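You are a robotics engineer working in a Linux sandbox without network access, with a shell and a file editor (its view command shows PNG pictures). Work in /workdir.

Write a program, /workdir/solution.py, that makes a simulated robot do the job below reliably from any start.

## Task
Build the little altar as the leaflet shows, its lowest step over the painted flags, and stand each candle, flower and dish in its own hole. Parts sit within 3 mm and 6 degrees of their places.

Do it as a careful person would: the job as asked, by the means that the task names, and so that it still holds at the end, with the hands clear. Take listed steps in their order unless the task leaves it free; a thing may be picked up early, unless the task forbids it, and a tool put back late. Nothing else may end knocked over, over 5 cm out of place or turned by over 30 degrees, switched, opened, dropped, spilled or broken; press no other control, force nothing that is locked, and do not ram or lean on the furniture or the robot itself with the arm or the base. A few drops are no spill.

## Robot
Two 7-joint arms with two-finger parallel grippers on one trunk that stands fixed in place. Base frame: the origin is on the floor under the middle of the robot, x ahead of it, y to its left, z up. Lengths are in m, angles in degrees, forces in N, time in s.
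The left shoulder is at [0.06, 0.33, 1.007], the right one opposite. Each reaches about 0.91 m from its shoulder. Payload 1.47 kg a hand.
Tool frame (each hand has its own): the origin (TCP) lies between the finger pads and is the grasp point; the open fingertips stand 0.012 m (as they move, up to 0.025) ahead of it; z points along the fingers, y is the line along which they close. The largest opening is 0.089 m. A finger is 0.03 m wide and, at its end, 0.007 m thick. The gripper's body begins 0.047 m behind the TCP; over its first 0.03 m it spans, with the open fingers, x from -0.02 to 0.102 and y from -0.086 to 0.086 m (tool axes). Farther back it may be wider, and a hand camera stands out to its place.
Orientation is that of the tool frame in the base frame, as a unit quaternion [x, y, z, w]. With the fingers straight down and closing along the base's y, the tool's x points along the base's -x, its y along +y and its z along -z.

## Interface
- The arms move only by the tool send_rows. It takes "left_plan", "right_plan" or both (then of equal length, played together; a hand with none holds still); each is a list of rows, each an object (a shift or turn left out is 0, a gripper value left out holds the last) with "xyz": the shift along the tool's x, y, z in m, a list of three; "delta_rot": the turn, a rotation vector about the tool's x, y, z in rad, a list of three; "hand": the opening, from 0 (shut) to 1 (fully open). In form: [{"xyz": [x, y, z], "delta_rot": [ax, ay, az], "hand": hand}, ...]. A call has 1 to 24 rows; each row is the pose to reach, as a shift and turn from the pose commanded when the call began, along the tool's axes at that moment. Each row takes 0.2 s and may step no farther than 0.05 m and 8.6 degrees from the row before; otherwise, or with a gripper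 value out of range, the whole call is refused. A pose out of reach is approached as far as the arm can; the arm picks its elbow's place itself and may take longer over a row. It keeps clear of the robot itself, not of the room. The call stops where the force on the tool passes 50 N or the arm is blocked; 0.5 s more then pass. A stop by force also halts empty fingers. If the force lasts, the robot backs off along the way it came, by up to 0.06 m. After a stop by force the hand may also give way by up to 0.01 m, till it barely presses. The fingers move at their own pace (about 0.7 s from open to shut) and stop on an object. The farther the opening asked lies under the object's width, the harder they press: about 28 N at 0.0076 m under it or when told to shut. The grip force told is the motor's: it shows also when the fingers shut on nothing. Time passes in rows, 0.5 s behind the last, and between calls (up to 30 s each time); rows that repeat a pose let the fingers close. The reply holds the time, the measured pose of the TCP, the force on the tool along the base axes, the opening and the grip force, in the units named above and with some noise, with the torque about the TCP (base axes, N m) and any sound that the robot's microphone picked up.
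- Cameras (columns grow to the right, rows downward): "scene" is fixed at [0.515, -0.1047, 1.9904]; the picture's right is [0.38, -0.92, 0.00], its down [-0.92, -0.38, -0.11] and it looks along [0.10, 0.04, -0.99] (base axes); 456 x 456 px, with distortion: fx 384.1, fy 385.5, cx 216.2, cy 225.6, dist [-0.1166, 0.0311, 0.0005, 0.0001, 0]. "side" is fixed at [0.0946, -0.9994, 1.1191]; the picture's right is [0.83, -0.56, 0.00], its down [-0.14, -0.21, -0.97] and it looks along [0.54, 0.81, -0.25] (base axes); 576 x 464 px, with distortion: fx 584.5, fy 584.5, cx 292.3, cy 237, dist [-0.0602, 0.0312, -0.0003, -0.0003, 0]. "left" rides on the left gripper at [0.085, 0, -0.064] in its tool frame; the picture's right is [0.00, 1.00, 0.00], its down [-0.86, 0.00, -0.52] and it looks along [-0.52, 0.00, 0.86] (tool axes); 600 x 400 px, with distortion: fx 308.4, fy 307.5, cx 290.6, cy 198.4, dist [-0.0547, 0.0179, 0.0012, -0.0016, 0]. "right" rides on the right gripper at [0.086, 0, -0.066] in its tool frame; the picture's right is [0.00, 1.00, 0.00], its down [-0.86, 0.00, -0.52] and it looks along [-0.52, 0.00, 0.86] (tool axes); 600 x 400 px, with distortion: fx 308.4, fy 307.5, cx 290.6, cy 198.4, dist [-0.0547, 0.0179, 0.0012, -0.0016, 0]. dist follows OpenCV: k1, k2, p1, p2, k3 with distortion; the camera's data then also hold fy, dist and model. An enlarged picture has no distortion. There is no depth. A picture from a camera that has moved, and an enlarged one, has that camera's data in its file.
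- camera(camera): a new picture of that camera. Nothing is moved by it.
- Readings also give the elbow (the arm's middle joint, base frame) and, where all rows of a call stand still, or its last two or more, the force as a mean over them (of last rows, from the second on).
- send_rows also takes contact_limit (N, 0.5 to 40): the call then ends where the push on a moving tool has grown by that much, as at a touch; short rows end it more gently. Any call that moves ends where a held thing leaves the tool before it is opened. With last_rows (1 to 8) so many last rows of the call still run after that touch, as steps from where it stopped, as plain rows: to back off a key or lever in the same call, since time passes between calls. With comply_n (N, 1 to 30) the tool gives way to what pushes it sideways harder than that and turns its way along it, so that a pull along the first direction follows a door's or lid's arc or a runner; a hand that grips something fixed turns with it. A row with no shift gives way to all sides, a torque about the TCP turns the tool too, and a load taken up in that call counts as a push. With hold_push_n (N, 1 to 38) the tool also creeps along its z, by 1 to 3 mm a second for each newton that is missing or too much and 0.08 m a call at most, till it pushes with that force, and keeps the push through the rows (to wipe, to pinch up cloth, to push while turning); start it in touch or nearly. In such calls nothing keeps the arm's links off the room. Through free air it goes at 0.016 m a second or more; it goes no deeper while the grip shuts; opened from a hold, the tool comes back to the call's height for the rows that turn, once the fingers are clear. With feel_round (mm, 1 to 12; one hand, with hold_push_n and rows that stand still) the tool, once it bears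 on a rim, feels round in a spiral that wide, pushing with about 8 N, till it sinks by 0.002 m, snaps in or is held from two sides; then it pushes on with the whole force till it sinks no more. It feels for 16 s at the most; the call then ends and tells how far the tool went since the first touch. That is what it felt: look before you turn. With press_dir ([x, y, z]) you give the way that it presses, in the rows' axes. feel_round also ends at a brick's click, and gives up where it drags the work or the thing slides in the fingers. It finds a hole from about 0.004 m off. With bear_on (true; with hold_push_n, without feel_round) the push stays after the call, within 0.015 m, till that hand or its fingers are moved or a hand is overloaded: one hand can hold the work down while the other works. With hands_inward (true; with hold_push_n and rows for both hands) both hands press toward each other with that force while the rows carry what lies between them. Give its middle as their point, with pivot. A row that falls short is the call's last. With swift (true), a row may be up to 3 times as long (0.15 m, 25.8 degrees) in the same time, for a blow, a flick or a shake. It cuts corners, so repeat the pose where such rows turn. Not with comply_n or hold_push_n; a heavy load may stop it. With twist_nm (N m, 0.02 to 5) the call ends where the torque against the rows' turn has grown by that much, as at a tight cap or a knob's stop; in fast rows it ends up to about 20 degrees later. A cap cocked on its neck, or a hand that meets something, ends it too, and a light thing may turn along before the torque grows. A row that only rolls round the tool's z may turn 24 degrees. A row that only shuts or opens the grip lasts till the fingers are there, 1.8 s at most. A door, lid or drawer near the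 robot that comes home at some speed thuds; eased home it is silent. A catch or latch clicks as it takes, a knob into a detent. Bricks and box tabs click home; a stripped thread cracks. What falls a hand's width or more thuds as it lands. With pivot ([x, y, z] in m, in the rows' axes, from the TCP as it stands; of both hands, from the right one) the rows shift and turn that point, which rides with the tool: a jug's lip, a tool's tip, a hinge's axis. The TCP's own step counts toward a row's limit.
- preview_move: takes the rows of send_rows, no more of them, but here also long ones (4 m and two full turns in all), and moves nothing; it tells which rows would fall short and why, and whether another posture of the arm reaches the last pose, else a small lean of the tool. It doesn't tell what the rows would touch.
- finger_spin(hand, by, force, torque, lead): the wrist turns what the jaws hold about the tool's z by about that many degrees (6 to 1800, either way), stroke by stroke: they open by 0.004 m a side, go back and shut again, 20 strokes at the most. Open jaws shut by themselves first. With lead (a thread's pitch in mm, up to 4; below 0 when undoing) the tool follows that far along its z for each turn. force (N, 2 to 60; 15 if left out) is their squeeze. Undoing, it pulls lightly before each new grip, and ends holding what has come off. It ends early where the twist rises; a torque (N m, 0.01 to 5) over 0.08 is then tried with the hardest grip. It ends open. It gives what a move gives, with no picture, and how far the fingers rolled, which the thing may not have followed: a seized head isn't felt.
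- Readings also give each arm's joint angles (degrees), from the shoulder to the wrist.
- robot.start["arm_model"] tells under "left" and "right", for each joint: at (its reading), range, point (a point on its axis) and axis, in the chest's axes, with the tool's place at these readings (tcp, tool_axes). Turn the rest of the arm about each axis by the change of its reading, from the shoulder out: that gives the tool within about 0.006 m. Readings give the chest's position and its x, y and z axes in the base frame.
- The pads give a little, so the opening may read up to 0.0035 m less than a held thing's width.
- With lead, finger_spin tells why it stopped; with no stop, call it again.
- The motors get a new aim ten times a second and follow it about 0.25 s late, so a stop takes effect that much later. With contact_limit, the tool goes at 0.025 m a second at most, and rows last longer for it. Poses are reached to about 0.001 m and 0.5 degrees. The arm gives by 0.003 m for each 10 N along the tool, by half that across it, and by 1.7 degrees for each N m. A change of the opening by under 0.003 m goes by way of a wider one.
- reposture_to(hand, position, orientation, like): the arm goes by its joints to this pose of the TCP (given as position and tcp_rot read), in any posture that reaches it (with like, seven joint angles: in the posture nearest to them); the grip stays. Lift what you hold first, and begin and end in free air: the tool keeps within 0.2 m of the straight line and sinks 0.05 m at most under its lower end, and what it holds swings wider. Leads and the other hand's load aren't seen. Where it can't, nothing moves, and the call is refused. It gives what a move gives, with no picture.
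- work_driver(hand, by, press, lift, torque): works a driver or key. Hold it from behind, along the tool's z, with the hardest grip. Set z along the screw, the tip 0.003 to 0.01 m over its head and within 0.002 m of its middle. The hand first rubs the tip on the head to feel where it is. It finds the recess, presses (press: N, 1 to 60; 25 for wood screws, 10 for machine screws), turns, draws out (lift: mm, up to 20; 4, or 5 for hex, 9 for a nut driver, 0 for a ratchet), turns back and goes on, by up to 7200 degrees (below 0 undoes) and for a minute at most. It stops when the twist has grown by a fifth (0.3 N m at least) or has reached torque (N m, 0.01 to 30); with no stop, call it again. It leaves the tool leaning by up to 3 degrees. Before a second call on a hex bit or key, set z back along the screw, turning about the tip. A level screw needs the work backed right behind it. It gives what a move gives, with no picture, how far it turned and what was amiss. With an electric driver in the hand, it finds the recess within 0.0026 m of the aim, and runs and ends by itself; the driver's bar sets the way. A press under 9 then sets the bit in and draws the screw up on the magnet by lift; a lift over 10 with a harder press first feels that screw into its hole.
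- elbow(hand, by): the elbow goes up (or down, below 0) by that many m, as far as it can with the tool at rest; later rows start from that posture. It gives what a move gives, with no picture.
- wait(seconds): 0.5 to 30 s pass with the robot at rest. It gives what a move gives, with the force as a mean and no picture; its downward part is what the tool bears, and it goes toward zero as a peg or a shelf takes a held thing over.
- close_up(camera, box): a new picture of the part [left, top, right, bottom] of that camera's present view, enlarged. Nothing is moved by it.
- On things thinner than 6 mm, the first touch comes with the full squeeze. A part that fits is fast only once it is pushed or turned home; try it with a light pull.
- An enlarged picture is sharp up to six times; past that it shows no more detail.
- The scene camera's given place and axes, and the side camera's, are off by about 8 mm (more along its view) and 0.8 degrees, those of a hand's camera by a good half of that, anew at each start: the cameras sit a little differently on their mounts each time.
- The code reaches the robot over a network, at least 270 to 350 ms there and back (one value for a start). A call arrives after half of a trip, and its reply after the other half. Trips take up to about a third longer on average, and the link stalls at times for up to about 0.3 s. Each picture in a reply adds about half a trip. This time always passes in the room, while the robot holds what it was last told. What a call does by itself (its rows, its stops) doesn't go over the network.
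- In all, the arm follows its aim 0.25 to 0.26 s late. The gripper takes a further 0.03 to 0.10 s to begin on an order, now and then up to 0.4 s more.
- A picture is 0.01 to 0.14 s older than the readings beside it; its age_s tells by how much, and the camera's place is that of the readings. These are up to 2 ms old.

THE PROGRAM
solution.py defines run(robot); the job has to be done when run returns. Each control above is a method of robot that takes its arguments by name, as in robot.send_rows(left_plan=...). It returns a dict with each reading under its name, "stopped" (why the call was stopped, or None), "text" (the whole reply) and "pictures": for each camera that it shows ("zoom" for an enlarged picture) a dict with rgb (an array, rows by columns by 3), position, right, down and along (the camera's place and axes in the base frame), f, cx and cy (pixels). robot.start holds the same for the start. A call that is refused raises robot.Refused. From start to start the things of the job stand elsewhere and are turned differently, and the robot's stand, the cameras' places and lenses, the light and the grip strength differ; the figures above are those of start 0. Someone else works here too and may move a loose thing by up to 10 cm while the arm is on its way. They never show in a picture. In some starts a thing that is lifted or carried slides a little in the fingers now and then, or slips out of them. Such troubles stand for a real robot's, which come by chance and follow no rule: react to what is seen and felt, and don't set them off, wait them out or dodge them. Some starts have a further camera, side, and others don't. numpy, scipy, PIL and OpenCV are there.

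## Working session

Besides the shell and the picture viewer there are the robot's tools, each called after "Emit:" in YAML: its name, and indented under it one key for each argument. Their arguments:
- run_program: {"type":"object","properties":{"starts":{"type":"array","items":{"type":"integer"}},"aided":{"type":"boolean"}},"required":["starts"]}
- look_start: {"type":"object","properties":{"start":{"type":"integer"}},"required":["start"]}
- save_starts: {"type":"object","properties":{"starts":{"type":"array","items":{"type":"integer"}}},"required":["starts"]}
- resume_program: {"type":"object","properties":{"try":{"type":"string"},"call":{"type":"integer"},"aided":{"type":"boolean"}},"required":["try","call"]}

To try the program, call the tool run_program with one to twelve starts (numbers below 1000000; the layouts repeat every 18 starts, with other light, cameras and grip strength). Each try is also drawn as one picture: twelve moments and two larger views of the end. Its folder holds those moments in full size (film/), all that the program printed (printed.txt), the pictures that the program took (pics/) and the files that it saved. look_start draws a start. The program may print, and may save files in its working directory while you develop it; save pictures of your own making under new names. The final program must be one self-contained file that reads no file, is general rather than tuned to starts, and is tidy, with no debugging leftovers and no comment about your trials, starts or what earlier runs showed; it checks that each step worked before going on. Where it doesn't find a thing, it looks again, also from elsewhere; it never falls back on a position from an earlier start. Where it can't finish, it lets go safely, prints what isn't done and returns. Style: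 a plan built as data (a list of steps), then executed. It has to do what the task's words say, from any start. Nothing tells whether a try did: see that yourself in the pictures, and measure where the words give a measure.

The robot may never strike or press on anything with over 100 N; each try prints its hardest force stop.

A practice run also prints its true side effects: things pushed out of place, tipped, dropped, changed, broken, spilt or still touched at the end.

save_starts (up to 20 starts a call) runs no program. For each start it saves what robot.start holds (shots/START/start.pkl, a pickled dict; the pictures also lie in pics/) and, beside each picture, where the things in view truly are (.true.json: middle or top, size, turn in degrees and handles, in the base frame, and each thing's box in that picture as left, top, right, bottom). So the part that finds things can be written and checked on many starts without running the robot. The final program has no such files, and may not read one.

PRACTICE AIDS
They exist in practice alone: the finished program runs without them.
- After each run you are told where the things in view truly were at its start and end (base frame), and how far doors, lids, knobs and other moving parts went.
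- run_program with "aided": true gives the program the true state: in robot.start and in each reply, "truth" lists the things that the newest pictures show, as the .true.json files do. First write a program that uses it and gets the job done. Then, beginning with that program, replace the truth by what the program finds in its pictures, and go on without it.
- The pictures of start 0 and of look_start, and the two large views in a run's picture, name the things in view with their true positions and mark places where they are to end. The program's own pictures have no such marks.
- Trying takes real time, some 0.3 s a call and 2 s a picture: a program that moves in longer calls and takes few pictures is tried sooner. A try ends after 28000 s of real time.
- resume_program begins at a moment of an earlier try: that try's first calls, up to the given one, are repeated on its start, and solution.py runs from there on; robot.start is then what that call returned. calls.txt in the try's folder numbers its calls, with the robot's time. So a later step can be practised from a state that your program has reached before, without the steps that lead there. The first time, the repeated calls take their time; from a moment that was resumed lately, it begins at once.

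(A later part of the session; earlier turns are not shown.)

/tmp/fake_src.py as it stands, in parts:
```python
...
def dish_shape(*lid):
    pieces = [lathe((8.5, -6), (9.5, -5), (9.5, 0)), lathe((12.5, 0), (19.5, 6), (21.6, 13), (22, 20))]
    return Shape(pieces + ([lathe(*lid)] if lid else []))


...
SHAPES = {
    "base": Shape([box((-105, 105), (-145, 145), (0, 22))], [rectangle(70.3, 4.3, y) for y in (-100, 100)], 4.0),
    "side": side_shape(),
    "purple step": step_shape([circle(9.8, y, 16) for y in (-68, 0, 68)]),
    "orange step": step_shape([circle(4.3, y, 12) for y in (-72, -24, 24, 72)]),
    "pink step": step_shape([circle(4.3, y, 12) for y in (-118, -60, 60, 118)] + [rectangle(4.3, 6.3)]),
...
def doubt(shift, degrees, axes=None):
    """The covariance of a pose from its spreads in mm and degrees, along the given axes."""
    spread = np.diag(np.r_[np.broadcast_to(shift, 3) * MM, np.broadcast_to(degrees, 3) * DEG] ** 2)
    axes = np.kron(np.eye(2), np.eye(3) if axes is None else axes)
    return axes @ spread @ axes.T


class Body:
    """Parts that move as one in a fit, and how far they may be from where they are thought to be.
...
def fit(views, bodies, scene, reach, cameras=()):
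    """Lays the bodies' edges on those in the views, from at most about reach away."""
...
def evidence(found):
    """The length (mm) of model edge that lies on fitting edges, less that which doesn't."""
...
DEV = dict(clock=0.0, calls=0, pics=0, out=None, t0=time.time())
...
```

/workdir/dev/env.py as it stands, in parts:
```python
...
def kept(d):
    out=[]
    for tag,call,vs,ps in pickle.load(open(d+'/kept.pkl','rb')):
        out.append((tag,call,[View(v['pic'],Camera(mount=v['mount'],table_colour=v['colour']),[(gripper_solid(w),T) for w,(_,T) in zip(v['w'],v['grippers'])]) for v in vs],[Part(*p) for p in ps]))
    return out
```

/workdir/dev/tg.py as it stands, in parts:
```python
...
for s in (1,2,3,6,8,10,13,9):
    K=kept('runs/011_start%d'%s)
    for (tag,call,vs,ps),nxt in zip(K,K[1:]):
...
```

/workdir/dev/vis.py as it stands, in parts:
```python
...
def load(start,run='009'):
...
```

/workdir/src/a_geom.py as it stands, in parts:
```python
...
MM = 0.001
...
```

```bash
cd /workdir; cat src/f_plan.py; cat dev/hooks.py; head -40 /tmp/f2.txt | cut -c1-250
```

```text
# ---------------------------------------------------------------- the table, free room and grasps

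class Table:
    """A map of the table top: where it is, and where a tray, rack or rail stands on it."""

    CELL = 4 * MM
    CORNER = np.array([0.4, -0.8])

    def __init__(self, height, views, parts):
        self.height = height
        self.cells = np.stack(np.mgrid[:170, :400], -1) * self.CELL + self.CORNER
        level, high = (self.colours(views, parts, height + up) for up in (0, 12 * MM))
        wooden = (np.abs(level[..., 0] - level[..., 1]) < 0.11) & (np.abs(level[..., 2] - level[..., 1]) < 0.11)
        covered = np.isnan(level[..., 0]) & self.near([p.skin for p in parts], 25 * MM)
        ground = cv2.morphologyEx((wooden | covered).astype(np.uint8), cv2.MORPH_CLOSE, np.ones((5, 5)))
        self.ground = cv2.morphologyEx(ground, cv2.MORPH_OPEN, np.ones((15, 15))) > 0
        light = np.nan_to_num(high.mean(2))
        usual = cv2.medianBlur((np.clip(light, -1, 1) * 100 + 100).astype(np.uint8), 11) / 100 - 1
        raised = ((light > 0.3) | ((light > usual + 0.2) & (light > -0.05))) & self.ground
        count, labels, sizes, _ = cv2.connectedComponentsWithStats(raised.astype(np.uint8))
        self.raised = raised & (sizes[labels, cv2.CC_STAT_AREA] >= 5)
        spots = self.cells[self.raised]
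        self.fixtures = np.vstack([np.c_[spots, np.full(len(spots), height + up)] for up in (5 * MM, 12 * MM)])

    def colours(self, views, parts, z):
        """Each cell's log colour, relative to the table's, as most views show it at that height."""
        points = np.dstack([self.cells, np.full(self.cells.shape[:2], z)])
        layers = []
        for view in views:
            pixels = view.project(points)[0]
            bare = cv2.erode(unclaimed(view, parts).astype(np.float32), np.ones((5, 5)))
            logs = np.log(sample(view.rgb, pixels) / view.camera.table_colour + 0.03) - 0.03
            layers.append(np.where((view.contains(pixels) & (sample(bare, pixels) > 0.99))[..., None], logs, np.nan))
        layers = np.sort(layers, axis=0)
        middle = np.maximum((~np.isnan(layers)).sum(0) - 1, 0) // 2
        return np.take_along_axis(layers, middle[None], 0)[0]

    def index(self, points):
        cell = ((points[..., :2] - self.CORNER) / self.CELL).round().astype(int)
        return tuple(np.clip(cell[..., k], 0, self.cells.shape[k] - 1) for k in (0, 1))

    def near(self, clouds, within):
        mask = np.zeros(self.cells.shape[:2], bool)
        for cloud in clouds:
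            mask[self.index(cloud)] = True
        return self.distance(mask) <= within

    def distance(self, mask):
        """How far each cell is from the mask's cells."""
        return cv2.distanceTransform((~mask).astype(np.uint8), cv2.DIST_L2, 5) * self.CELL

    def room(self, parts):
        """How far each cell is from the fixtures and from these parts."""
        return self.distance(self.raised | self.near([p.skin for p in parts], 0))


class Obstacles:
    """What a hand and its load must keep clear of."""

    def __init__(self, table, parts):
        self.height, clouds = table.height, [table.fixtures] + [p.skin for p in parts]
        self.points = np.vstack(clouds)
        self.owner = np.repeat(np.arange(len(clouds)), [len(c) for c in clouds])
        self.count, self.tree = len(clouds), cKDTree(self.points)

    def gaps(self, T, opening, lifts=(0.0,)):
        """How near the gripper comes to the table top and to each thing, at a pose raised by these lifts."""
        boxes = gripper_boxes(opening)
        ends = boxes[:, :, None] * T[2, :3, None].T
        gaps = np.full(self.count + 1, 0.03)
        gaps[0] = T[2, 3] + min(lifts) + ends.min(1).sum(-1).min() - self.height
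        local = apply(inverse(T), self.points)
        for lift in lifts:
            points = local - lift * T[2, :3]
            close = np.flatnonzero((points[:, 2] < 0.056) & (np.abs(points[:, 1]) < 0.12)
                                   & (np.abs(points[:, 0] - 0.028) < 0.105))
            points = points[close]
            apart = np.maximum(boxes[:, :1] - points, points - boxes[:, 1:]).max(2).min(0, initial=1)
            np.minimum.at(gaps, self.owner[close] + 1, apart)
        return gaps

    def load_gap(self, points):
        return min(self.tree.query(points, distance_upper_bound=0.05)[0].min(), points[:, 2].min() - self.height)

    def lift(self, T, opening, load=None):
        """How far a pose must be raised for the gripper and its load (points in the tool frame) to be clear."""
        lift = 0.0
        while lift < 0.3 and (self.gaps(T, opening, (lift, lift + 0.03, lift + 0.06)).min() < 14 * MM or (
                load is not None and self.load_gap(apply(T, load) + lift * UP) < 12 * MM)):
            lift += 0.01
        return lift

    def cleared(self, T, opening):
        return shifted(T, self.lift(T, opening) * UP)

    def route(self, hand, start, goal, opening, load=None):
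        """A way from start to goal that hops over what stands between."""
        leg = [start] + between(hand, start, goal, 0.02, 8.0)
        lifts = [self.lift(T, opening, load) for T in leg]
        hull = ConvexHull(np.r_[np.c_[np.linspace(0, 1, len(leg)), lifts], [(0, -1), (1, -1)]])
        corners = np.sort(hull.vertices[hull.vertices < len(leg)])
        return [shifted(leg[i], lifts[i] * UP) for i in corners] + [goal]


@dataclass(frozen=True)
class Grasp:
    tool: np.ndarray           # the tool's pose in the part's frame
    width: float
    cost: float

    @property
    def wide(self):
        """The opening with which the fingers come down round the part."""
        return self.width + (10 if self.width > 50 * MM else 14) * MM

    @property
    def loose(self):
        """The opening with which they leave it."""
        return self.width + 8 * MM


def upright_grasps(kind):
    """The ways to take a standing part from above: (yaw, width, lean, the TCP in the part's frame, cost)."""
    def tip(lean):
        return 23 * np.cos(lean * DEG) + 15 * abs(np.sin(lean * DEG))

    for lean in (0, 10, -10, 20, -20, 30, -30, 38) + {"side": (45,)}.get(kind, (15, 25) * ("step" in kind)):
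        if kind == "side":
            yield from ((yaw, 8, lean, (8, 0, 62), 0) for yaw in (0, 180))
        elif "step" in kind:
            for y, (under, cost) in itertools.product(range(-54, 55, 18), ((8, 0), (4, 1.5), (0, 5), (-2, 8), (-4, 12))):
                yield 90, 56, lean, (0, y, tip(lean) - under - 1.5), abs(y) / 25 + cost
        elif kind == "arch":
            for y in range(-50, 51, 25):
                yield 90, 8, lean, (0, y, 17 + 56 * np.sqrt(1 - (y / 118) ** 2)), abs(y) / 25
        elif kind == "cross":
            yield 90, 8, lean, (0, 0, 86), 0
            yield 0, 12, lean, (0, 0, 79 + tip(lean)), 2
        else:
            width, height = {"marigold": (31, 46), "post": (16, 60), "candle": (14, 51)}.get(kind, (44, tip(lean) + 4))
            yield 0, width, lean, (0, 0, height), 0


# Where a fallen part is taken: the tool's yaws, the width, spots in its middle plane and their height as it lies.
FALLEN_GRIPS = {"side": ((90, -90), 60, [(60, 0, 75)], 4), "arch": ((0,), 18, [(0, -118, 9), (0, 118, 9)], 8.5),
                "cross": ((0,), 12, [(0, 0, 42)], 7.5), "marigold": ((0,), 30, [(0, 0, 32)], 14),
                "post": ((0,), 16, [(0, 0, 45)], 8), "candle": ((0,), 14, [(0, 0, 31)], 7.8)}


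def fallen_grasps(kind):
    """The same for a part that lies: aslant, to stand it up, or from straight above, to lay it elsewhere."""
    yaws, width, spots, height = FALLEN_GRIPS[kind]
    for yaw, lean, spot in itertools.product(yaws, (-36, -45, -54, -65, -78, -90), spots):
        sine, cosine = -np.sin(lean * DEG), np.cos(lean * DEG)
        back = fingertip(width + 3) * sine + 15 * cosine + 1.5 - height
        yield yaw, width, lean, spot + about("z", yaw) @ [back, 0, 11 * cosine], -(lean / 25) ** 2


def grasps(part):
    fallen = part.fallen and part.kind in FALLEN_GRIPS
    found = [Grasp(pose(tool_axes(yaw, lean), np.array(point) * MM), width * MM, cost + (lean / 25) ** 2)
             for yaw, width, lean, point, cost in (fallen_grasps if fallen else upright_grasps)(part.kind)]
    return sorted(found, key=lambda grasp: grasp.cost)


def symmetries(kind):
    yaws = range(0, 360, 15) if kind in ROUND else (0,) if kind == "side" else (0, 180)
    return [pose(about("z", yaw)) for yaw in yaws]


def nearest_alike(kind, target, T):
    """The pose that fills the same room as target and is turned most like T."""
    yaw = heading(inverse(target) @ T)
    yaw = yaw if kind in ROUND else 0 if kind == "side" else 180 * round(yaw / 180)
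    return target @ pose(about("z", yaw))


def holds(hand, kind, T, grasp, opening, obstacles, lift, bound=np.inf):
    """The tool poses that hold a part at pose T with a grasp, as (cost, wrist roll, pose); cheapest first."""
    found = []
    for symmetry in symmetries(kind):
        tool = T @ symmetry @ grasp.tool
        posture = Posture(hand, tool)
        if tool[2, 2] > -0.55 or not posture.strain < bound:
            continue
        cost = max(posture.strain, Posture(hand, shifted(tool, lift * UP)).strain)
        gaps = obstacles.gaps(tool, opening, (0, 0.012, 0.03, 0.05, 0.075, 0.1)) / MM if cost < bound else np.zeros(2)
        cost += (np.maximum(0, 11 - gaps[1:]) ** 2).sum() / 20
        if gaps.min() > 1.0 and cost < bound:
            found.append((cost, posture.joints[6], tool))
            bound = min(bound, cost + 1.5)
    return sorted(found, key=lambda hold: hold[0])


@dataclass
class Transfer:
    """How one hand brings a part from its origin to another place."""
    cost: float
    hand: str
    part: Part
    origin: np.ndarray
    grasp: Grasp
    pick: np.ndarray
    place: np.ndarray
    in_hand: np.ndarray = None     # the part's pose in the tool frame, once it is held


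def plan_transfer(part, target, obstacles):
    """The easiest way to take a part from where it is to target with one grasp, or None."""
    best, bound = None, np.inf
    for grasp, hand in itertools.product(grasps(part), HANDS):
        if grasp.cost > bound:
            break
        picks = holds(hand, part.kind, part.pose, grasp, grasp.wide, obstacles, 0.04, bound - grasp.cost)
        places = picks and holds(hand, part.kind, target, grasp, grasp.loose, obstacles, 0.025,
                                 bound - grasp.cost - picks[0][0])
        for (first, roll, pick), (second, new_roll, place) in itertools.product(picks, places):
            cost = grasp.cost + first + second + abs(new_roll - roll) / 120
            if cost < bound:
                best, bound = Transfer(cost, hand, part, part.pose, grasp, pick, place), cost
    return best

# ---- DEV hooks
import pickle, time, os, glob, traceback
np.set_printoptions(precision=3, suppress=True, linewidth=200)
DEV = dict(clock=0.0, calls=0, pics=0, out=None, t0=time.time())
def note(*a):
    line = '[%d p%d %.0fs c%.0f] ' % (DEV['calls'], DEV['pics'], DEV['clock'], time.process_time()) + ' '.join(str(x) for x in a).replace('np.float64', '').replace('np.float32', '')
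    if DEV.get('echo'): print(line)
    else:
        with open('log.txt', 'a') as f: f.write(line + '\n')
def change(A, B):
    d = difference(A, B); return '(%.1f %.1f %.1f|%.1f %.1f %.1f)' % (*(d[:3] / MM), *(d[3:] / DEG))
def describe(h, T):
    P = Posture(h, T)
    return '<%.3f %.3f %.3f yaw%.0f lean%.0f sp%.0f q%s>' % (*T[:3, 3], np.degrees(np.arctan2(-T[0, 1], T[1, 1])) % 360 - 180, np.degrees(np.arcsin(T[2, 0])), P.spare / MM, P.joints[4:].round().astype(int))
def keep(tag, views, parts):
    if DEV.get('keep'): DEV['keep'](tag, views, parts)
class Recorder:
    def __init__(self, robot):
        self.robot, self.start, self.Refused = robot, robot.start, robot.Refused
        self.save = not DEV.get('echo')
        self.put(('start', {}, robot.start))
    def put(self, entry):
        if self.save:
            n, kw, r = entry
            if isinstance(r, dict) and n != 'start': r = dict(r, pictures={k: {a: b for a, b in p.items() if a != 'rgb'} for k, p in r.get('pictures', {}).items()})
            with open('calls.pkl', 'ab') as f: pickle.dump((n, kw, r), f)
    def __getattr__(self, name):
        def call(**kw):
            try: r = getattr(self.robot, name)(**kw)
            except self.Refused as e:
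                self.put((name, kw, str(e))); note('REFUSED', name, e); raise
            DEV['calls'] += 1; DEV['clock'] = r.get('clock', DEV['clock']); DEV['pics'] += bool(r.get('pictures'))
            self.put((name, kw, r))
            if r.get('stopped') and 'contact_limit' not in kw: note('STOP', r['stopped'])
            for l in r['text'].split('\n'):
                if 'sound' in l.lower() or 'out of reach' in l: note('TEXT', l[:200])
            return r
        return call
def recorded(robot): return Recorder(robot)
[0 p0 0s c1] == survey
[42 p13 65s c15] base 0.95 [ 0.81 -0.03  0.73]
[42 p13 65s c16] purple step 0.99 [0.74 0.2  0.77]
[42 p13 65s c18] pink step 0.99 [0.78 0.28 0.77]
[42 p13 65s c19] orange step 0.96 [0.69 0.38 0.74]
[42 p13 65s c37] wood side [((0.92), array([ 0.84, -0.27,  0.76])), ((0.07), array([0.81, 0.23, 0.76]))]
[42 p13 65s c52] wood side [((0.16), array([ 0.82, -0.32,  0.76])), ((0.15), array([ 0.9 , -0.29,  0.76]))]
[42 p13 65s c53] yellow marigold [((0.92), array([ 0.7 , -0.27,  0.76])), ((0.82), array([ 0.7 , -0.37,  0.76]))]
[42 p13 65s c53] yellow marigold [((0.82), array([ 0.7 , -0.37,  0.76]))]
[42 p13 65s c58] green arch [((0.96), array([ 0.75, -0.48,  0.74])), ((0.21), array([ 0.66, -0.47,  0.74]))]
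[42 p13 65s c59] green cross [((0.88), array([ 0.7 , -0.32,  0.76])), ((0.07), array([ 0.67, -0.24,  0.76]))]
[42 p13 65s c59] blue candle [((0.77), array([ 0.59, -0.32,  0.76])), ((0.76), array([ 0.59, -0.37,  0.76]))]
[42 p13 65s c59] blue candle [((0.76), array([ 0.59, -0.37,  0.76]))]
[42 p13 65s c60] cream bowl [((0.93), array([0.56, 0.07, 0.75])), ((0.9), array([ 0.56, -0.13,  0.75]))]
[42 p13 65s c60] cream bowl [((0.9), array([ 0.56, -0.13,  0.75]))]
[42 p13 65s c60] red pot [((0.87), array([ 0.57, -0.06,  0.75]))]
[42 p13 65s c61] wood post [((0.66), array([ 0.89, -0.33,  0.76])), ((0.66), array([ 0.91, -0.33,  0.76]))]
[42 p13 65s c62] wood post [((0.83), array([ 0.91, -0.33,  0.76])), ((0.27), array([ 0.76, -0.27,  0.76]))]
[42 p13 65s c62] white candle [((0.72), array([ 0.59, -0.27,  0.76])), ((0.7), array([ 0.65, -0.32,  0.76]))]
[42 p13 65s c63] white candle [((0.7), array([ 0.65, -0.32,  0.76])), ((0.14), array([0.67, 0.3 , 0.75]))]
[42 p13 65s c64] survey [('base', (0.9)), ('purp', (1.0)), ('pink', (0.99)), ('oran', (0.99)), ('side', (0.93)), ('mari', (0.94)), ('mari', (0.94)), ('arch', (0.96)), ('cros', (0.87)), ('cand', (0.75)), ('cand', (0.75)), ('bowl', (0.95)), ('bowl', (0
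[42 p13 65s c64] flags {-1: (0.9983579638752053), 1: 0.08}
[42 p13 65s c64] == mount wood side at (0, -100, 22)
[55 p17 88s c70] seek wood side 0 0.76 [((0.17), array([ 0.71, -0.23,  0.8 ])), ((0.12), array([ 0.7 , -0.26,  0.8 ]))]
[55 p17 88s c73] seek wood side 90 0.744 []
[55 p17 88s c77] seek wood side 90 0.744 []
[55 p17 88s c82] seek wood side 0 0.74 [((0.09), array([ 0.68, -0.05,  0.77])), ((0.07), array([0.54, 0.03, 0.78]))]
[55 p17 88s c88] seek wood side 90 0.763 []
[55 p17 88s c94] seek wood side 90 0.763 []
[55 p17 88s c100] seek wood side 0 0.759 [((0.11), array([ 0.7 , -0.26,  0.79])), ((0.08), array([ 0.64, -0.24,  0.8 ]))]
[95 p30 151s c129] seek wood side 0 0.76 [((0.22), array([ 0.72, -0.26,  0.8 ])), ((0.07), array([0.77, 0.21, 0.8 ]))]
[95 p30 151s c152] seek wood side 90 0.744 [((0.35), array([ 0.62, -0.31,  0.75]))]
[95 p30 151s c172] seek wood side 90 0.744 [((0.35), array([ 0.66, -0.31,  0.75]))]
[95 p30 151s c192] seek wood side 0 0.74 [((0.09), array([0.8 , 0.26, 0.78])), ((0.08), array([ 0.81, -0.36,  0.79]))]
[95 p30 151s c212] seek wood side 90 0.763 [((0.3), array([ 0.63, -0.34,  0.76])), ((0.2), array([ 0.66, -0.34,  0.76]))]
[95 p30 151s c228] seek wood side 90 0.763 [((0.29), array([ 0.66, -0.31,  0.76]))]
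[95 p30 151s c242] seek wood side 0 0.759 [((0.06), array([0.81, 0.22, 0.8 ])), ((0.06), array([ 0.78, -0.24,  0.8 ]))]
[95 p30 151s c242] take side right 3.1 <0.850 -0.271 0.822 yaw0 lean30 sp46 q[-5 27  8]> <0.783 -0.151 0.824 yaw-13 lean30 sp77 q[-30  29  52]>
[98 p31 154s c242] refit side 0.9 (0.3 -0.0 0.1|-0.0 -0.0 -0.1)
   fake: gripped side off 0.1
```

```bash
cd /workdir; cat dev/fake.py; cat dev/env.py; cat dev/tsurvey.py; grep -h "wood side" runs/011_start2/log.txt | head -3
```

```text
"""Kinematic stand-in for the robot, to shake out logic errors offline. usage: fake.py start [events]"""
import sys, glob, os
src=''.join(open(f).read() for f in sorted(glob.glob('src/[a-z]_*.py')))+open('dev/hooks.py').read()
src=src.replace("        super().__init__(pieces)\n        samples = []","        super().__init__(pieces); self.holes=holes\n        samples = []")
open('/tmp/fake_src.py','w').write(src); exec(compile(src,'/tmp/fake_src.py','exec'))
exec(open('dev/vis.py').read())
TC=np.array([91,71,53.])
def rgb_of(name):
    line=COLOURS[name][2]; a,b,l=line[len(line)//2] if len(line)>2 else np.mean(line,0); g=l-(a+b)/3
    return np.clip((np.exp([g+a,g,g+b])-.03)*TC,0,255)
def faces(solid):
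    if not hasattr(solid,'F'):
        solid.F=[]
        for k,(h,pl) in enumerate(zip(solid.hulls,solid.planes)):
            for p in pl:
                v=h.points[np.abs(h.points@p[:3]+p[3])<2e-6]
                if len(v)>2: solid.F.append((k,p,v))
    return solid.F
def render(T,f,c,size,items):
    S=2; W,H=size[0]*S,size[1]*S; f=f*S; c=(np.array(c)+.5)*S-.5
    im=np.full((H,W,3),170,np.float32); iz=np.zeros((H,W),np.float32); I=inverse(T)
    def poly(v,n,d,col,bias=1):
        if v[:,2].min()<.01:
            hull=v[cv2.convexHull((v@np.linalg.svd(n[None])[2][1:].T).astype(np.float32),returnPoints=False)[:,0]]; out=[]
            for a,b in zip(hull,np.roll(hull,-1,0)):
                if a[2]>=.01: out.append(a)
                if (a[2]>=.01)!=(b[2]>=.01): out.append(a+(b-a)*(.01-a[2])/(b[2]-a[2]))
            if len(out)<3: return
            v=np.array(out)
        u=v[:,:2]/v[:,2:]*f+c; lo=np.maximum(u.min(0).astype(int)-1,0); hi=np.minimum(u.max(0).astype(int)+2,[W,H])
        if (hi<=lo).any(): return
        m=np.zeros((hi[1]-lo[1],hi[0]-lo[0]),np.uint8); cv2.fillPoly(m,[cv2.convexHull(((u-lo)*16).round().astype(np.int32))],1,8,4)
        z=-(n[0]*(np.arange(lo[0],hi[0])-c[0])/f+n[2]+n[1]*(np.arange(lo[1],hi[1])[:,None]-c[1])/f)/d
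        z=np.clip(z,1/v[:,2].max(),1/v[:,2].min())*bias
        sl=np.s_[lo[1]:hi[1],lo[0]:hi[0]]; m=(m>0)&(z>iz[sl]); iz[sl][m]=z[m]; im[sl][m]=col
    for solid,P,name in items:
        M=I@P
        for k,p,v in faces(solid):
            n=M[:3,:3]@p[:3]; d=p[3]-n@M[:3,3]
            if d<=1e-5: continue
            nm=(120,105,100) if k<2 and str(name) in('white','blue','yellow') else name
            col=rgb_of(nm) if isinstance(nm,str) else np.array(nm,float); nw=P[:3,:3]@p[:3]
            poly(apply(M,v),n,d,col*(.8+.2*nw[2]-.08*nw[0]+.04*nw[1]))
            if abs(p[2])>.999:
                for h in getattr(solid,'holes',()): poly(apply(M,np.c_[h*MM,np.full(len(h),v[0,2])]),n,d,col*.3,1.0005)
    im=cv2.GaussianBlur(cv2.resize(im,size,interpolation=cv2.INTER_AREA),(0,0),.6)
    return np.clip(im+np.random.randn(*im.shape)*2,0,255).astype(np.uint8)
class Fake:
    class Refused(Exception): pass
    def __init__(s,start,events=''):
        s.rng=np.random.default_rng(start); s.events=dict(e.split('=') for e in events.split(',') if e)
        st=pickle.load(open(f'shots/{start%18}/start.pkl','rb')); s.st=st; s.clock=0
        s.T={h:pose(Rotation.from_quat(st[h+'_tcp_rot']).as_matrix(),st[h+'_position']) for h in HANDS}; s.w={h:.089 for h in HANDS}
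        s.lens={k:View(p,Camera()) for k,p in st['pictures'].items()}
        s.eye={h:inverse(s.T[h])@s.lens[h].given for h in HANDS}
        s.err={k:moved(pose(),s.rng.normal(size=6)*np.r_[[.004]*3,[.4*DEG]*3]) for k in s.lens}
        s.P=[Part(*p) for p in pickle.load(open(f'dev/cal{start}.pkl','rb'))[1]]; s.base=s.P[0]; s.on=[]
        dz=.74-s.base.pose[2,3]
        for p in s.P:
            p.pose[2,3]+=dz
            if 'step' not in p.kind: p.pose=pose(about('z',heading(p.pose)),(*p.pose[:2,3],.74+[k[3] for k in KIT if k[1]==p.kind][0]*MM))
        B=lambda x,y,z,c:(Solid([box(x,y,z)]),pose(),c)
        s.fix=[B((530,1150),(-640,590),(700,740),TC),B((575,715),(-390,-250),(740,756),(140,115,85)),B((765,925),(-340,-260),(740,760),(95,75,48)),
               B((654,662),(145,385),(740,752),(150,125,95)),B((818,826),(145,385),(740,752),(150,125,95)),B((940,1130),(-250,200),(740,741),(220,220,215))]
        s.flag=Solid([box((-105.3,-105),(-120,120),(8,16))]); s.held={}; s.slots=[a[1] for a in PLAN if a[0]=='mount']; s.start=s.reply(); s.start['pictures']=st['pictures']; s.grips=0
    def reply(s,stopped=None,text=''):
        r=dict(stopped=stopped,text=text,pictures={},clock=s.clock)
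        for h in HANDS: r.update({h+'_position':s.T[h][:3,3].tolist(),h+'_tcp_rot':Rotation.from_matrix(s.T[h][:3,:3]).as_quat().tolist(),h+'_grip_width':s.w[h],h+'_joint angles':Posture(h,s.T[h]).joints.tolist(),h+'_contact_force':[0,0,0]})
        return r
    def wait(s,seconds): s.clock+=seconds; return s.reply()
    def elbow(s,hand,by): return s.reply()
    def reposture_to(s,hand,position,orientation,like):
        s.clock+=3; s.T[hand]=pose(Rotation.from_quat(orientation).as_matrix(),position)
        if hand in s.held: s.held[hand][0].pose=s.T[hand]@s.held[hand][1]
        return s.reply()
    def close_up(s,camera,box):
        L=s.lens[camera]; G=s.T[camera]@s.eye[camera] if camera in HANDS else L.given; k=L.size[0]/(box[2]-box[0]); c=(L.centre-box[:2])*k
        assert box[0]>=0 and box[1]>=0 and box[2]<=L.size[0] and box[3]<=L.size[1]
        items=s.fix+[(p.shape,p.pose,p.colour) for p in s.P]+[(s.flag,s.base.pose,(200,30,120))]+[(Solid([globals()['box'](*zip(a,b)) for a,b in gripper_boxes(s.w[h])[:-1]/MM]),s.T[h],(40,38,36)) for h in HANDS]
        r=s.reply(); r['pictures']={'zoom':dict(rgb=render(G@s.err[camera],L.f*k,c,tuple(int(v) for v in L.size),items),f=L.f*k,cx=c[0],cy=c[1],position=G[:3,3],right=G[:3,0],down=G[:3,1],along=G[:3,2])}
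        return r
    def seat_of(s,p):
        c=[nearest_alike(p.kind,s.base.pose@pose(None,np.array(sl.place)*MM),p.pose) for sl in s.slots if sl.kind==p.kind]
        return min(c,key=lambda T:np.linalg.norm(T[:3,3]-p.pose[:3,3])) if c else None
    def fingers(s,h,w):
        if h in s.held:
            if w>s.w[h]:
                p=s.held.pop(h)[0]; T=s.seat_of(p); d=difference(p.pose,T)
                if np.linalg.norm(d[:3])<.003:
                    if p not in s.on: s.on.append(p); print('   fake: seated',p.kind,change(p.pose,T))
                    p.pose=T
                else: print('   fake: released',p.kind,p.pose[:3,3],'tilt %.0f'%tilt(p.pose))
                s.w[h]=w
            return
        if w<s.w[h]:
            for p in s.P:
                q=apply(inverse(s.T[h]),p.skin); q=q[(np.abs(q[:,0])<.015)&(q[:,2]<.023)&(q[:,2]>-.016)&(np.abs(q[:,1])<s.w[h]/2+.001)]
                if len(q) and np.ptp(q[:,1])>max(w,.002):
                    off=(q[:,1].max()+q[:,1].min())/2; s.w[h]=np.ptp(q[:,1]); G=shifted(inverse(s.T[h])@p.pose,[0,-off*(p not in s.on),0]); s.held[h]=(p,G); s.grips+=1; s.rows=0
                    print('   fake: gripped',p.kind,'off %.1f'%(off/MM)); return
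        s.w[h]=w
    def event(s,h):
        e=s.events.get(str(s.grips))
        if h not in s.held or not e: return
        s.rows+=1; kind,n,*a=e.split(':'); a=[float(v) for v in a]
        if s.rows!=int(n): return
        p,G=s.held[h]
        if kind=='slide': s.held[h]=(p,pose(about('y',a[2]),(a[0]*MM,0,a[1]*MM))@G); print('   fake: SLIDE')
        if kind=='move': q=s.P[int(a[0])]; D=moved(q.pose,np.r_[a[1]*MM,a[2]*MM,0,0,0,a[3]*DEG])@inverse(q.pose); print('   fake: MOVE',q.kind); [setattr(r,'pose',D@r.pose) for r in [q]+(s.on if q is s.base else [])]
        if kind=='drop':
            R=about('z',a[2])@about('y',a[3])@about('x',a[4] if len(a)>4 else 0); p.pose=pose(R,(a[0],a[1],.74-(p.shape.corners@R[2]).min())); del s.held[h]; s.w[h]=0; print('   fake: DROP',p.kind); return 'the held thing left the tool'
    def send_rows(s,left_plan=None,right_plan=None,contact_limit=None,**kw):
        h='left' if left_plan else 'right'; rows=left_plan or right_plan; O=s.T[h]; last=pose(); assert 1<=len(rows)<=24
        for r in rows:
            D=pose(turn(r['delta_rot']),r['xyz']); d=difference(D,last); last=D
            if np.linalg.norm(d[:3])>.05 or np.linalg.norm(d[3:])>8.6*DEG: raise s.Refused('step too long %s'%d)
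        s.clock+=.9; text=''
        for r in rows:
            T=O@pose(turn(r['delta_rot']),r['xyz']); s.clock+=.2
            if not Posture(h,T).spare>0: print('   fake: OUT OF REACH',h,describe(h,T)); return s.reply(None,'out of reach')
            if 'hand' in r: s.fingers(h,r['hand']*.089)
            before=s.T[h]; s.T[h]=T; e=s.event(h)
            if e: return s.reply(e)
            p=None
            if h in s.held:
                p,G=s.held[h]; N=T@G
                if p in s.on and N[2,3]-p.pose[2,3]<.002:
                    N=pose(about('z',heading(N)),(*N[:2,3],p.pose[2,3])); D=N@inverse(p.pose)
                    for q in [s.base]+s.on: q.pose=D@q.pose
                else:
                    if p in s.on: s.on.remove(p)
                    down=T[2,3]<before[2,3]-1e-5; p.pose=N; S=s.seat_of(p); floor=.74+N[2,3]-p.cloud[:,2].min()
                    if np.linalg.norm((S-N)[:2,3])<.02:
                        ends=p.shape.cloud[p.shape.cloud[:,2]<p.shape.cloud[:,2].min()+.001]
                        floor=S[2,3]+(DEPTH[p.kind] if np.linalg.norm((apply(S,ends)-apply(N,ends))[:,:2],axis=1).max()>.0018 else 0)
                    if down and N[2,3]<floor:
                        s.T[h]=shifted(T,(floor-N[2,3])*UP); p.pose=s.T[h]@G
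                        if not contact_limit: print('   fake: CRASH load',p.kind)
                        return s.reply('touch')
                    for q in s.P:
                        if q is not p and not contact_limit and overlap(p,q): print('   fake: load hits',q.kind)
            for q in s.P:
                if q is not p and np.linalg.norm(q.middle-T[:3,3])<.3:
                    x=apply(inverse(T),q.skin); b=gripper_boxes(s.w[h])
                    g=np.maximum(b[:,:1]-x,x-b[:,1:]).max(2).min()
                    if g<-.0005:
                        print('   fake: gripper hits',q.kind,'%.1f'%(g/MM))
                        if contact_limit: s.T[h]=before; return s.reply('touch')
            a=arms_apart(arm_balls('left',s.T['left']),arm_balls('right',s.T['right']))
            if a<0: print('   fake: ARMS %.0f'%(a/MM))
        return s.reply()
if __name__=='__main__':
    DEV['echo']=True; K=[]; DEV['keep']=lambda tag,views,parts:K.extend(overlay(v,parts,up=1) for v in views)
    F=Fake(int(sys.argv[1]),sys.argv[2] if len(sys.argv)>2 else '')
    try: run(F)
    finally:
        if K: sheet(K[-12:],'v/a.png',3)
        print(len(F.on),'mounted')
import glob
exec(open('dev/replay.py').read().split("def replay(")[0])
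exec(compile(''.join(open(f).read() for f in sorted(glob.glob('src/[a-z]_*.py')))+open('dev/hooks.py').read(),'all','exec')); exec(open('dev/vis.py').read()); DEV['echo']=True
def kept(d):
    out=[]
    for tag,call,vs,ps in pickle.load(open(d+'/kept.pkl','rb')):
        out.append((tag,call,[View(v['pic'],Camera(mount=v['mount'],table_colour=v['colour']),[(gripper_solid(w),T) for w,(_,T) in zip(v['w'],v['grippers'])]) for v in vs],[Part(*p) for p in ps]))
    return out
exec(open('dev/env.py').read())
for d in sys.argv[1:]:
    R=Replay(d); B=Builder(R)
    # follow the recorded pictures whatever the moves were
    shots=[]; st=dict(R.start); k=0
    for n,kw,r in R.L[1:]:
        if isinstance(r,str): continue
        st.update(r)
        if n=='close_up': shots.append((kw['camera'],dict(st),dict(r['pictures']['zoom'],rgb=cv2.imread(R.pics[k])[...,::-1].copy()))); k+=1
        if k==13: break
    def view(i):
        name,st,pic=shots[i]; B.arms.state=st
        return View(pic,B.cameras[name],[(gripper_solid(B.arms.opening(h)),B.arms.tool(h)) for h in HANDS])
    it=iter(range(3)); B.shoot=lambda *a:view(next(it)); B.arms.reposture=B.go_home=lambda *a:None
    def lr(hand,*a):
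        V=[view(i) for i in (range(3,8) if hand=='right' else range(8,13))]; return sorted(V,key=lambda v:v.given[2,2]>-.995)
    B.look_round=lr
    t=time.time(); B.survey(); TP=truth_parts(R.start['truth'])
    E=np.array([min([p.pose[:3,3]-q.pose[:3,3] for p in B.parts if p.kind==q.kind],key=np.linalg.norm) for q in TP])*1e3
    print(d,'%.0fs'%(time.time()-t),len(B.parts),'err mean',E.mean(0),'std',E.std(0),'max %.1f'%np.abs(E).max())
[39 p13 82s c45] wood side [((0.88), array([ 0.845, -0.272,  0.761])), ((0.85), array([ 0.845, -0.328,  0.761]))]
[39 p13 82s c58] wood side [((0.88), array([ 0.845, -0.328,  0.761])), ((0.14), array([ 0.767, -0.357,  0.761]))]
[39 p13 82s c79] == mount wood side at (0, -100, 22)
```

```bash
cd /workdir; python3 -c "
import pickle,numpy as np
for s in (2,5,9,12,17,0):
    print(s,[(p[1][:4],tuple(p[2][:2,3].round(2))) for p in pickle.load(open(f'dev/cal{s}.pkl','rb'))[1] if p[1] in ('side','post')])
" | sed 's/np.float64//g'; cat dev/replay.py; ls dev
```

```text
2 [('side', ((0.84), (-0.27))), ('post', ((0.89), (-0.33))), ('post', ((0.91), (-0.33)))]
5 [('side', ((0.85), (-0.27))), ('side', ((0.85), (-0.33))), ('post', ((0.65), (-0.37))), ('post', ((0.65), (-0.27)))]
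9 [('side', ((0.84), (-0.27))), ('side', ((0.84), (-0.33))), ('post', ((0.64), (-0.37))), ('post', ((0.64), (-0.27)))]
12 [('side', ((0.85), (-0.27))), ('side', ((0.85), (-0.33))), ('post', ((0.65), (-0.37))), ('post', ((0.65), (-0.27)))]
17 [('side', ((0.84), (-0.27))), ('side', ((0.85), (-0.33))), ('post', ((0.64), (-0.37))), ('post', ((0.64), (-0.27)))]
0 [('side', ((0.84), (-0.27))), ('side', ((0.84), (-0.33))), ('post', ((0.64), (-0.37))), ('post', ((0.64), (-0.27)))]
"""Replays a recorded run offline: replay.py RUNDIR [last call] ; keeps (tag, call, views, parts) in K"""
import sys, glob, os, copy
def load_calls(d):
    import pickle, cv2
    L=[]
    with open(d+'/calls.pkl','rb') as f:
        while True:
            try: L.append(pickle.load(f))
            except EOFError: break
    return L
class Done(BaseException): pass
class Replay:
    class Refused(Exception): pass
    def __init__(s,d,last=10**9):
        s.L=load_calls(d); s.start=s.L[0][2]; s.i=0; s.last=last; s.pics=sorted(glob.glob(d+'/pics/*_zoom.png'),key=lambda f:int(os.path.basename(f).split('_')[0])); s.k=0
    def __getattr__(s,name):
        def call(**kw):
            s.i+=1
            if s.i>=len(s.L) or s.i>s.last: raise Done()
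            n,a,r=s.L[s.i]
            if n!=name: raise Done(f'diverged at {s.i}: {n} vs {name}')
            if isinstance(r,str): raise s.Refused(r)
            if r['pictures']: r['pictures']['zoom']['rgb']=cv2.imread(s.pics[s.k])[...,::-1].copy(); s.k+=1
            return r
        return call
def replay(d,last=10**9,echo=True):
    exec(compile(open(d+'/solution.py').read(),d+'/solution.py','exec'),globals()); exec(open('dev/vis.py').read(),globals())
    DEV['echo']=True; K=[]
    if not echo: globals()['note']=lambda *a:None
    def kp(tag,views,parts):
        K.append((tag,DEV['calls'],[dict(pic=dict(rgb=v.rgb.astype(np.uint8),f=v.f,cx=v.centre[0],cy=v.centre[1],position=v.given[:3,3],right=v.given[:3,0],down=v.given[:3,1],along=v.given[:3,2]),mount=v.camera.mount.copy(),colour=v.camera.table_colour,grippers=[(s.corners[:,1].max(),T) for s,T in v.blockers],w=[[r[h+'_grip_width'] for _,_,r in R.L[:R.i+1] if h+'_grip_width' in r][-1] for h in HANDS]) for v in views],[(p.colour,p.kind,p.pose.copy(),p.sunk) for p in parts]))
    DEV['keep']=kp; R=Replay(d,last)
    try: run(R)
    except Done as e: print('done',e)
    pickle.dump(K,open(d+'/kept.pkl','wb')); return K
if __name__=='__main__': replay(sys.argv[1],int(sys.argv[2]) if len(sys.argv)>2 else 10**9,False)
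ba.py
cal.pkl
cal0.pkl
cal12.pkl
cal17.pkl
cal2.pkl
cal21.pkl
cal33.pkl
cal5.pkl
cal52.pkl
cal67.pkl
cal9.pkl
colours.pkl
e1.py
e2.py
e3.py
e4.py
e5.py
e6.py
ed.py
env.py
fake.py
hooks.py
reach.py
replay.py
show.py
t1.py
t10.py
t11.py
t2.py
t3.py
t4.py
t5.py
t6.py
t7.py
t8.py
t9.py
tg.py
tsurvey.py
util.py
v1.py
v2.py
v3.py
vis.py
x_core.py
```

```bash
cd /workdir; for d in runs/011_*; do grep -h "survey \[" $d/log.txt | sed "s/.*survey //; s/[()' ]//g; s/,\([0-9]\)/ \1/g" | cut -c1-260; done; for d in runs/011_*; do grep -h " refit " $d/log.txt | awk '{print $6,$7,$8}' ; done | sed 's/step //' | awk '{print $1,$2}' | sort -k2 -n | head -12; cat dev/ed.py
```

```text
[base 0.69,purp 0.84,pink 0.86,oran 0.88,side 0.91,side 0.88,mari 0.86,mari 0.85,arch 0.81,cros 0.69,cand 0.87,cand 0.86,bowl 0.81,bowl 0.79,pot 0.58,post 0.62,post 0.59,cand 0.78,cand 0.73]
[base 0.74,purp 0.91,pink 0.85,oran 0.87,side 0.91,side 0.9,mari 0.89,mari 0.86,arch 0.86,cros 0.72,cand 0.89,cand 0.89,bowl 0.82,bowl 0.74,pot 0.63,post 0.66,post 0.64,cand 0.8,cand 0.81]
[base 0.77,purp 0.92,pink 0.85,oran 0.89,side 0.91,side 0.89,mari 0.9,mari 0.88,arch 0.86,cros 0.72,cand 0.91,cand 0.88,bowl 0.77,bowl 0.74,pot 0.6,post 0.67,post 0.68,cand 0.83,cand 0.8]
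[base 0.7,purp 0.87,pink 0.86,oran 0.87,side 0.9,side 0.89,mari 0.89,mari 0.88,arch 0.84,cros 0.71,cand 0.88,cand 0.88,bowl 0.74,bowl 0.69,pot 0.58,post 0.62,post 0.56,cand 0.8,cand 0.8]
[base 0.73,purp 0.87,pink 0.94,oran 0.88,side 0.91,side 0.91,mari 0.9,mari 0.84,arch 0.81,cros 0.68,cand 0.87,cand 0.87,bowl 0.81,bowl 0.76,pot 0.59,post 0.61,post 0.64,cand 0.8,cand 0.8]
[base 0.78,purp 0.84,pink 0.84,oran 0.87,side 0.9,side 0.89,mari 0.9,mari 0.87,arch 0.85,cros 0.7,cand 0.89,cand 0.88,bowl 0.74,bowl 0.73,pot 0.62,post 0.61,post 0.61,cand 0.79,cand 0.8]
[base 0.72,purp 0.9,pink 0.87,oran 0.9,side 0.92,side 0.91,mari 0.91,mari 0.87,arch 0.83,cros 0.73,cand 0.91,cand 0.92,bowl 0.85,bowl 0.78,pot 0.6,post 0.7,post 0.66,cand 0.82,cand 0.82]
[base 0.73,purp 0.91,pink 0.93,oran 0.89,side 0.93,side 0.91,mari 0.89,mari 0.85,arch 0.81,cros 0.72,cand 0.85,cand 0.87,bowl 0.83,bowl 0.73,pot 0.56,post 0.68,post 0.64,cand 0.8,cand 0.81]
[base 0.72,purp 0.94,pink 0.94,oran 0.9,side 0.92,side 0.9,mari 0.85,mari 0.85,arch 0.82,cros 0.7,cand 0.91,cand 0.89,bowl 0.85,bowl 0.76,pot 0.58,post 0.66,post 0.64,cand 0.79,cand 0.8]
[base 0.74,purp 0.9,pink 0.93,oran 0.89,side 0.91,side 0.88,mari 0.87,mari 0.88,arch 0.85,cros 0.71,cand 0.89,cand 0.88,bowl 0.81,bowl 0.68,pot 0.55,post 0.62,post 0.64,cand 0.82,cand 0.8]
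pot 0.02
pot 0.03
pot 0.03
bowl 0.05
bowl 0.34
post 0.34
bowl 0.36
post 0.44
post 0.45
post 0.46
post 0.47
post 0.48
def sub(f,old,new):
    p='/workdir/src/'+f; s=open(p).read()
    assert s.count(old)==1,(f,s.count(old),old[:60])
    open(p,'w').write(s.replace(old,new))
def cut(f,a,b,new):
    p='/workdir/src/'+f; s=open(p).read(); i=s.index(a); j=s.index(b,i+1) if b else len(s)
    open(p,'w').write(s[:i]+new+s[j:])
```

```bash
cd /workdir; grep -H -A3 -B1 -E "refit (bowl|post) 0.3" runs/011_*/log.txt | cut -c1-220 | sed 's/runs.011_//'; for d in runs/011_*; do grep -h " refit " $d/log.txt | sed 's/ step//' | awk '{print $6,$7}' ; done | python3 -c "
import sys,collections
D=collections.defaultdict(list)
for l in sys.stdin:
    k,v=l.split(); D[k].append(float(v))
for k,v in D.items(): print(k,sorted(v)[:7],max(v))"
```

```text
start1/log.txt-[287 p66 679s c123] take post right 0.1 <0.645 -0.271 0.817 yaw-0 lean0 sp134 q[ 0 50  6]> <0.685 -0.178 0.921 yaw14 lean0 sp60 q[ 0 70  0]>
start1/log.txt:[290 p67 686s c124] refit post 0.34 (0.4 -0.2 0.0|0.0 0.0 0.1)
start1/log.txt-[292 p67 692s c124] grip 0.0159 [0.1, 0.5, -0.5] (-1.0 0.1 -0.2|0.1 -0.1 -0.2)
start1/log.txt-[295 p67 700s c124] watch True <0.644 -0.023 1.007 yaw105 lean-32 sp89 q[ 31  52 114]>
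start1/log.txt-[298 p69 702s c125] slid? 0.69 0.69 (1.0 0.2 0.3|0.0 -0.1 0.0)
--
start4/log.txt-[69 p19 179s c87] take bowl right 0.1 <0.586 -0.170 0.773 yaw-13 lean-0 sp174 q[ 0 40 30]> <0.580 -0.452 0.773 yaw-45 lean0 sp191 q[ 0 38 32]>
start4/log.txt:[72 p20 185s c88] refit bowl 0.36 (-3.0 0.4 -0.4|0.0 -0.0 0.0)
start4/log.txt-[72 p20 185s c88] take bowl right 0.1 <0.583 -0.169 0.773 yaw-13 lean-0 sp177 q[ 0 40 30]> <0.580 -0.452 0.773 yaw-45 lean0 sp191 q[ 0 38 32]>
start4/log.txt:[75 p21 189s c88] refit bowl 0.34 (-0.2 0.5 -0.3|0.0 0.0 -0.3)
start4/log.txt-[78 p21 195s c88] grip 0.0435 [0.1, -0.5, -0.3] (0.1 -0.1 -0.1|0.2 -0.0 -0.1)
start4/log.txt-[81 p21 204s c89] lower (0.4 -0.6 -0.7|-0.2 0.1 0.1) [0.4, 0.4, 1.1] stopped in row 10 (right hand): the force on the tool changed by as much as was asked; the commanded pose now lies on the row's
start4/log.txt-[83 p21 208s c90] park pot [0.652 0.436]
side [0.85, 0.85, 0.85, 0.85, 0.86, 0.86, 0.86] 0.92
bowl [0.05, 0.34, 0.36, 0.61, 0.61, 0.61, 0.62] 0.88
pot [0.02, 0.03, 0.03, 0.54, 0.55, 0.55, 0.57] 0.68
purple [0.95, 0.96, 0.96, 0.97, 0.97, 0.97, 0.97] 0.97
orange [0.98, 0.98, 0.98, 0.98, 0.98, 0.98, 0.98] 0.99
pink [0.98, 0.98, 0.98, 0.98, 0.98, 0.98, 0.98] 0.99
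cross [0.66, 0.68, 0.68, 0.69, 0.69, 0.69, 0.71] 0.71
marigold [0.72, 0.73, 0.75, 0.76, 0.77, 0.77, 0.78] 0.89
post [0.34, 0.44, 0.45, 0.46, 0.47, 0.48, 0.48] 0.6
arch [0.85, 0.85, 0.88, 0.88, 0.88, 0.89, 0.9] 0.91
candle [0.5, 0.73, 0.73, 0.74, 0.74, 0.75, 0.76] 0.87
```

```bash
cd /workdir; cat dev/vis.py | head -40; ls runs/011_start4/pics | sed -n 15,26p; python3 - <<'E'
import cv2,glob,os,numpy as np
def P(d,i):
    f=sorted(glob.glob(f'runs/{d}/pics/*_zoom.png'),key=lambda f:int(os.path.basename(f).split('_')[0]))[i-1]; return cv2.imread(f)
a=np.hstack([P('011_start4',20),P('011_start4',21)]); b=np.hstack([P('011_start1',67),P('011_start4',23)])
cv2.imwrite('v/a.png',np.vstack([a,b]))
E
```

```text
import pickle, json, sys, time
sys.path.insert(0,'dev')
import numpy as np, cv2
from util import sheet
np.set_printoptions(precision=2, suppress=True, linewidth=170)
def undist(p):
    if 'dist' not in p: return p
    K=np.array([[p['f'],0,p['cx']],[0,p['fy'],p['cy']],[0,0,1]]); K2=K.copy(); K2[1,1]=p['f']
    m=cv2.initUndistortRectifyMap(K,np.array(p['dist']),None,K2,p['rgb'].shape[1::-1],cv2.CV_32FC1)
    q=dict(p); q['rgb']=cv2.remap(p['rgb'],m[0],m[1],cv2.INTER_CUBIC,borderMode=cv2.BORDER_REPLICATE); del q['dist']; return q
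def load(start,run='009'):
    L=pickle.load(open(f'runs/{run}_start{start}/log.pkl','rb'))
    cams={k:Camera() for k in ('left','right','scene','side')}
    V=[]
    for l in L:
        v=View(undist(l['pic']),cams[l['cam']],[(gripper_solid(l['w'][h]),l['T'][h]) for h in HANDS]); v.name=l['cam']; v.log=l; V.append(v)
    for k,c in cams.items():
        L=[]
        for v in V:
            if v.name!=k: continue
            G=np.stack(np.meshgrid(np.arange(.56,.92,.005),np.arange(-.6,.55,.005),[.74]),-1).reshape(-1,3)
            u=v.project(G)[0]; ok=v.contains(u); ok[ok]=~v.hidden(G[ok],[])
            if ok.any(): L.append(sample(v.rgb,u[ok]))
        if L: c.table_colour=commonest(np.vstack(L))
    return V,cams
def truth_parts(things):
    P=[]
    steps=sorted([t for t in things if t['name']=='altar step'],key=lambda t:t['centre'][1])
    for t in things:
        n=t['name']; c=np.array(t['centre']); R=about('z',t['yaw']+90); lo=t['foot_top_z'][0]
        if n=='altar base': P.append(Part('brown','base',pose(R,[*c[:2],lo])))
        elif n=='stepped side': P.append(Part('wood','side',pose(R,[*c[:2],lo+.018])))
        elif n=='altar step':
            col=['purple','pink','orange'][steps.index(t)]
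            R=R@about('y',t['tilt'])
            P.append(Part(col,col+' step',pose(R,c-R[:,2]*.004)))
        elif n=='wooden cross': P.append(Part('green','cross',pose(R,[*c[:2],lo+.012])))
        elif n=='arch post': P.append(Part('wood','post',pose(R,[*c[:2],lo+.012])))
        elif n=='potted marigold': P.append(Part('yellow','marigold',pose(R,[*c[:2],lo+.012])))
        elif n=='altar candle': P.append(Part('blue' if c[0]<.62 and c[1]<-.3 else 'white','candle',pose(R,[*c[:2],lo+.012])))
011_zoom.json
011_zoom.png
015_zoom.json
015_zoom.png
019_zoom.json
019_zoom.png
023_zoom.json
023_zoom.png
027_zoom.json
027_zoom.png
033_zoom.json
033_zoom.png
```

View /workdir/v/a.png

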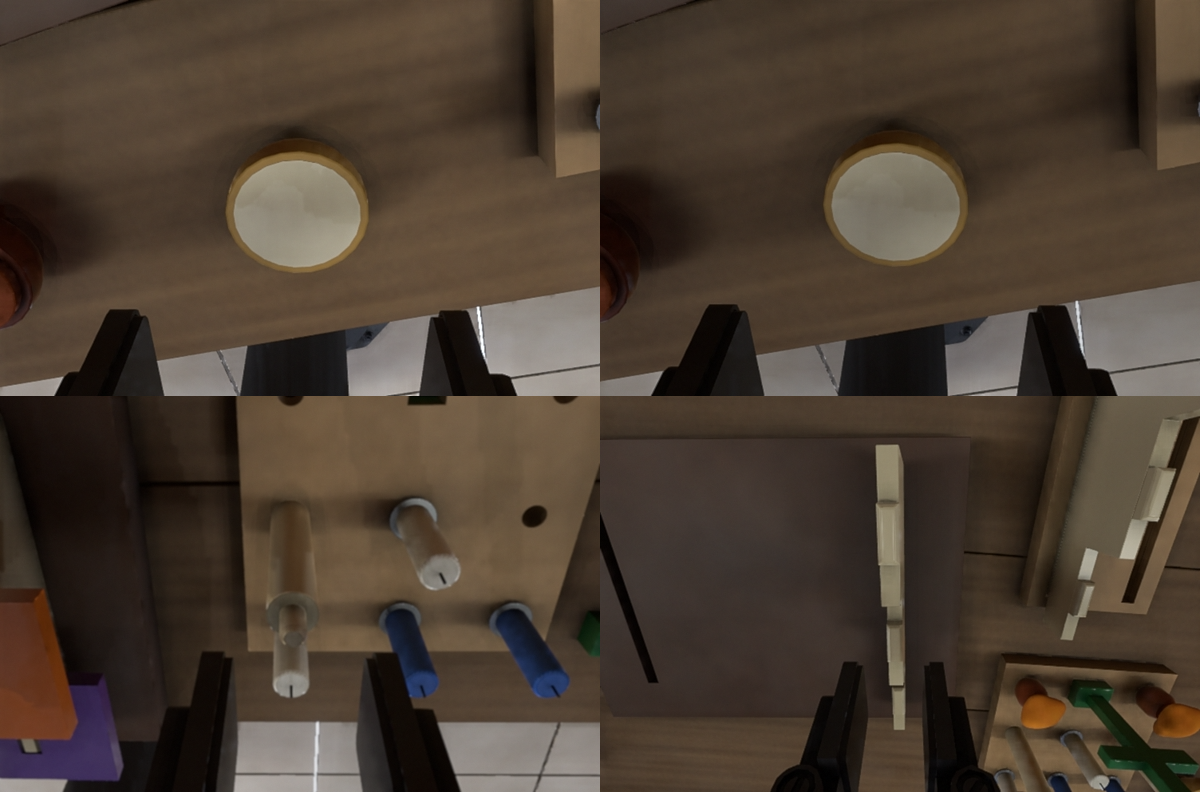

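```bash
cd /workdir; cat > dev/tb.py <<'E'
exec(open('dev/env.py').read())
import itertools
DEV['echo']=False; note=lambda *a:None
S=[]
for d in ['runs/011_start%d'%s for s in (1,2,3,6,8,10)]:
    for tag,call,views,parts in kept(d):
        if tag=='misfit' and parts[-1].kind=='bowl': S.append((views,parts))
print(len(S))
for lid in [None]+[((r,20),(r,h)) for r in (19,19.5,20) for h in (20.4,21.2)]:
    SHAPES['bowl']=dish_shape(*(lid or ()))
    out=[]
    for views,parts in S:
        p=replace(parts[-1],shaded=True); f=fit(views,[Body([p],doubt([1.5,1.5,.5],.3))],parts[:-1],4*MM); out.append((p.support,evidence(f)))
    print(lid,np.mean(out,0),np.min(out,0))
E
OMP_NUM_THREADS=1 python3 dev/tb.py
```

```text
12
None [  0.89 101.65] [ 0.84 86.35]
((19, 20), (19, 20.4)) [  0.85 126.26] [  0.8  104.68]
((19, 20), (19, 21.2)) [  0.91 136.59] [  0.87 117.34]
((19.5, 20), (19.5, 20.4)) [  0.91 152.27] [  0.87 131.9 ]
((19.5, 20), (19.5, 21.2)) [  0.92 151.25] [  0.89 135.92]
((20, 20), (20, 20.4)) [  0.91 143.65] [  0.88 123.62]
((20, 20), (20, 21.2)) [  0.82 114.7 ] [ 0.78 99.3 ]
```

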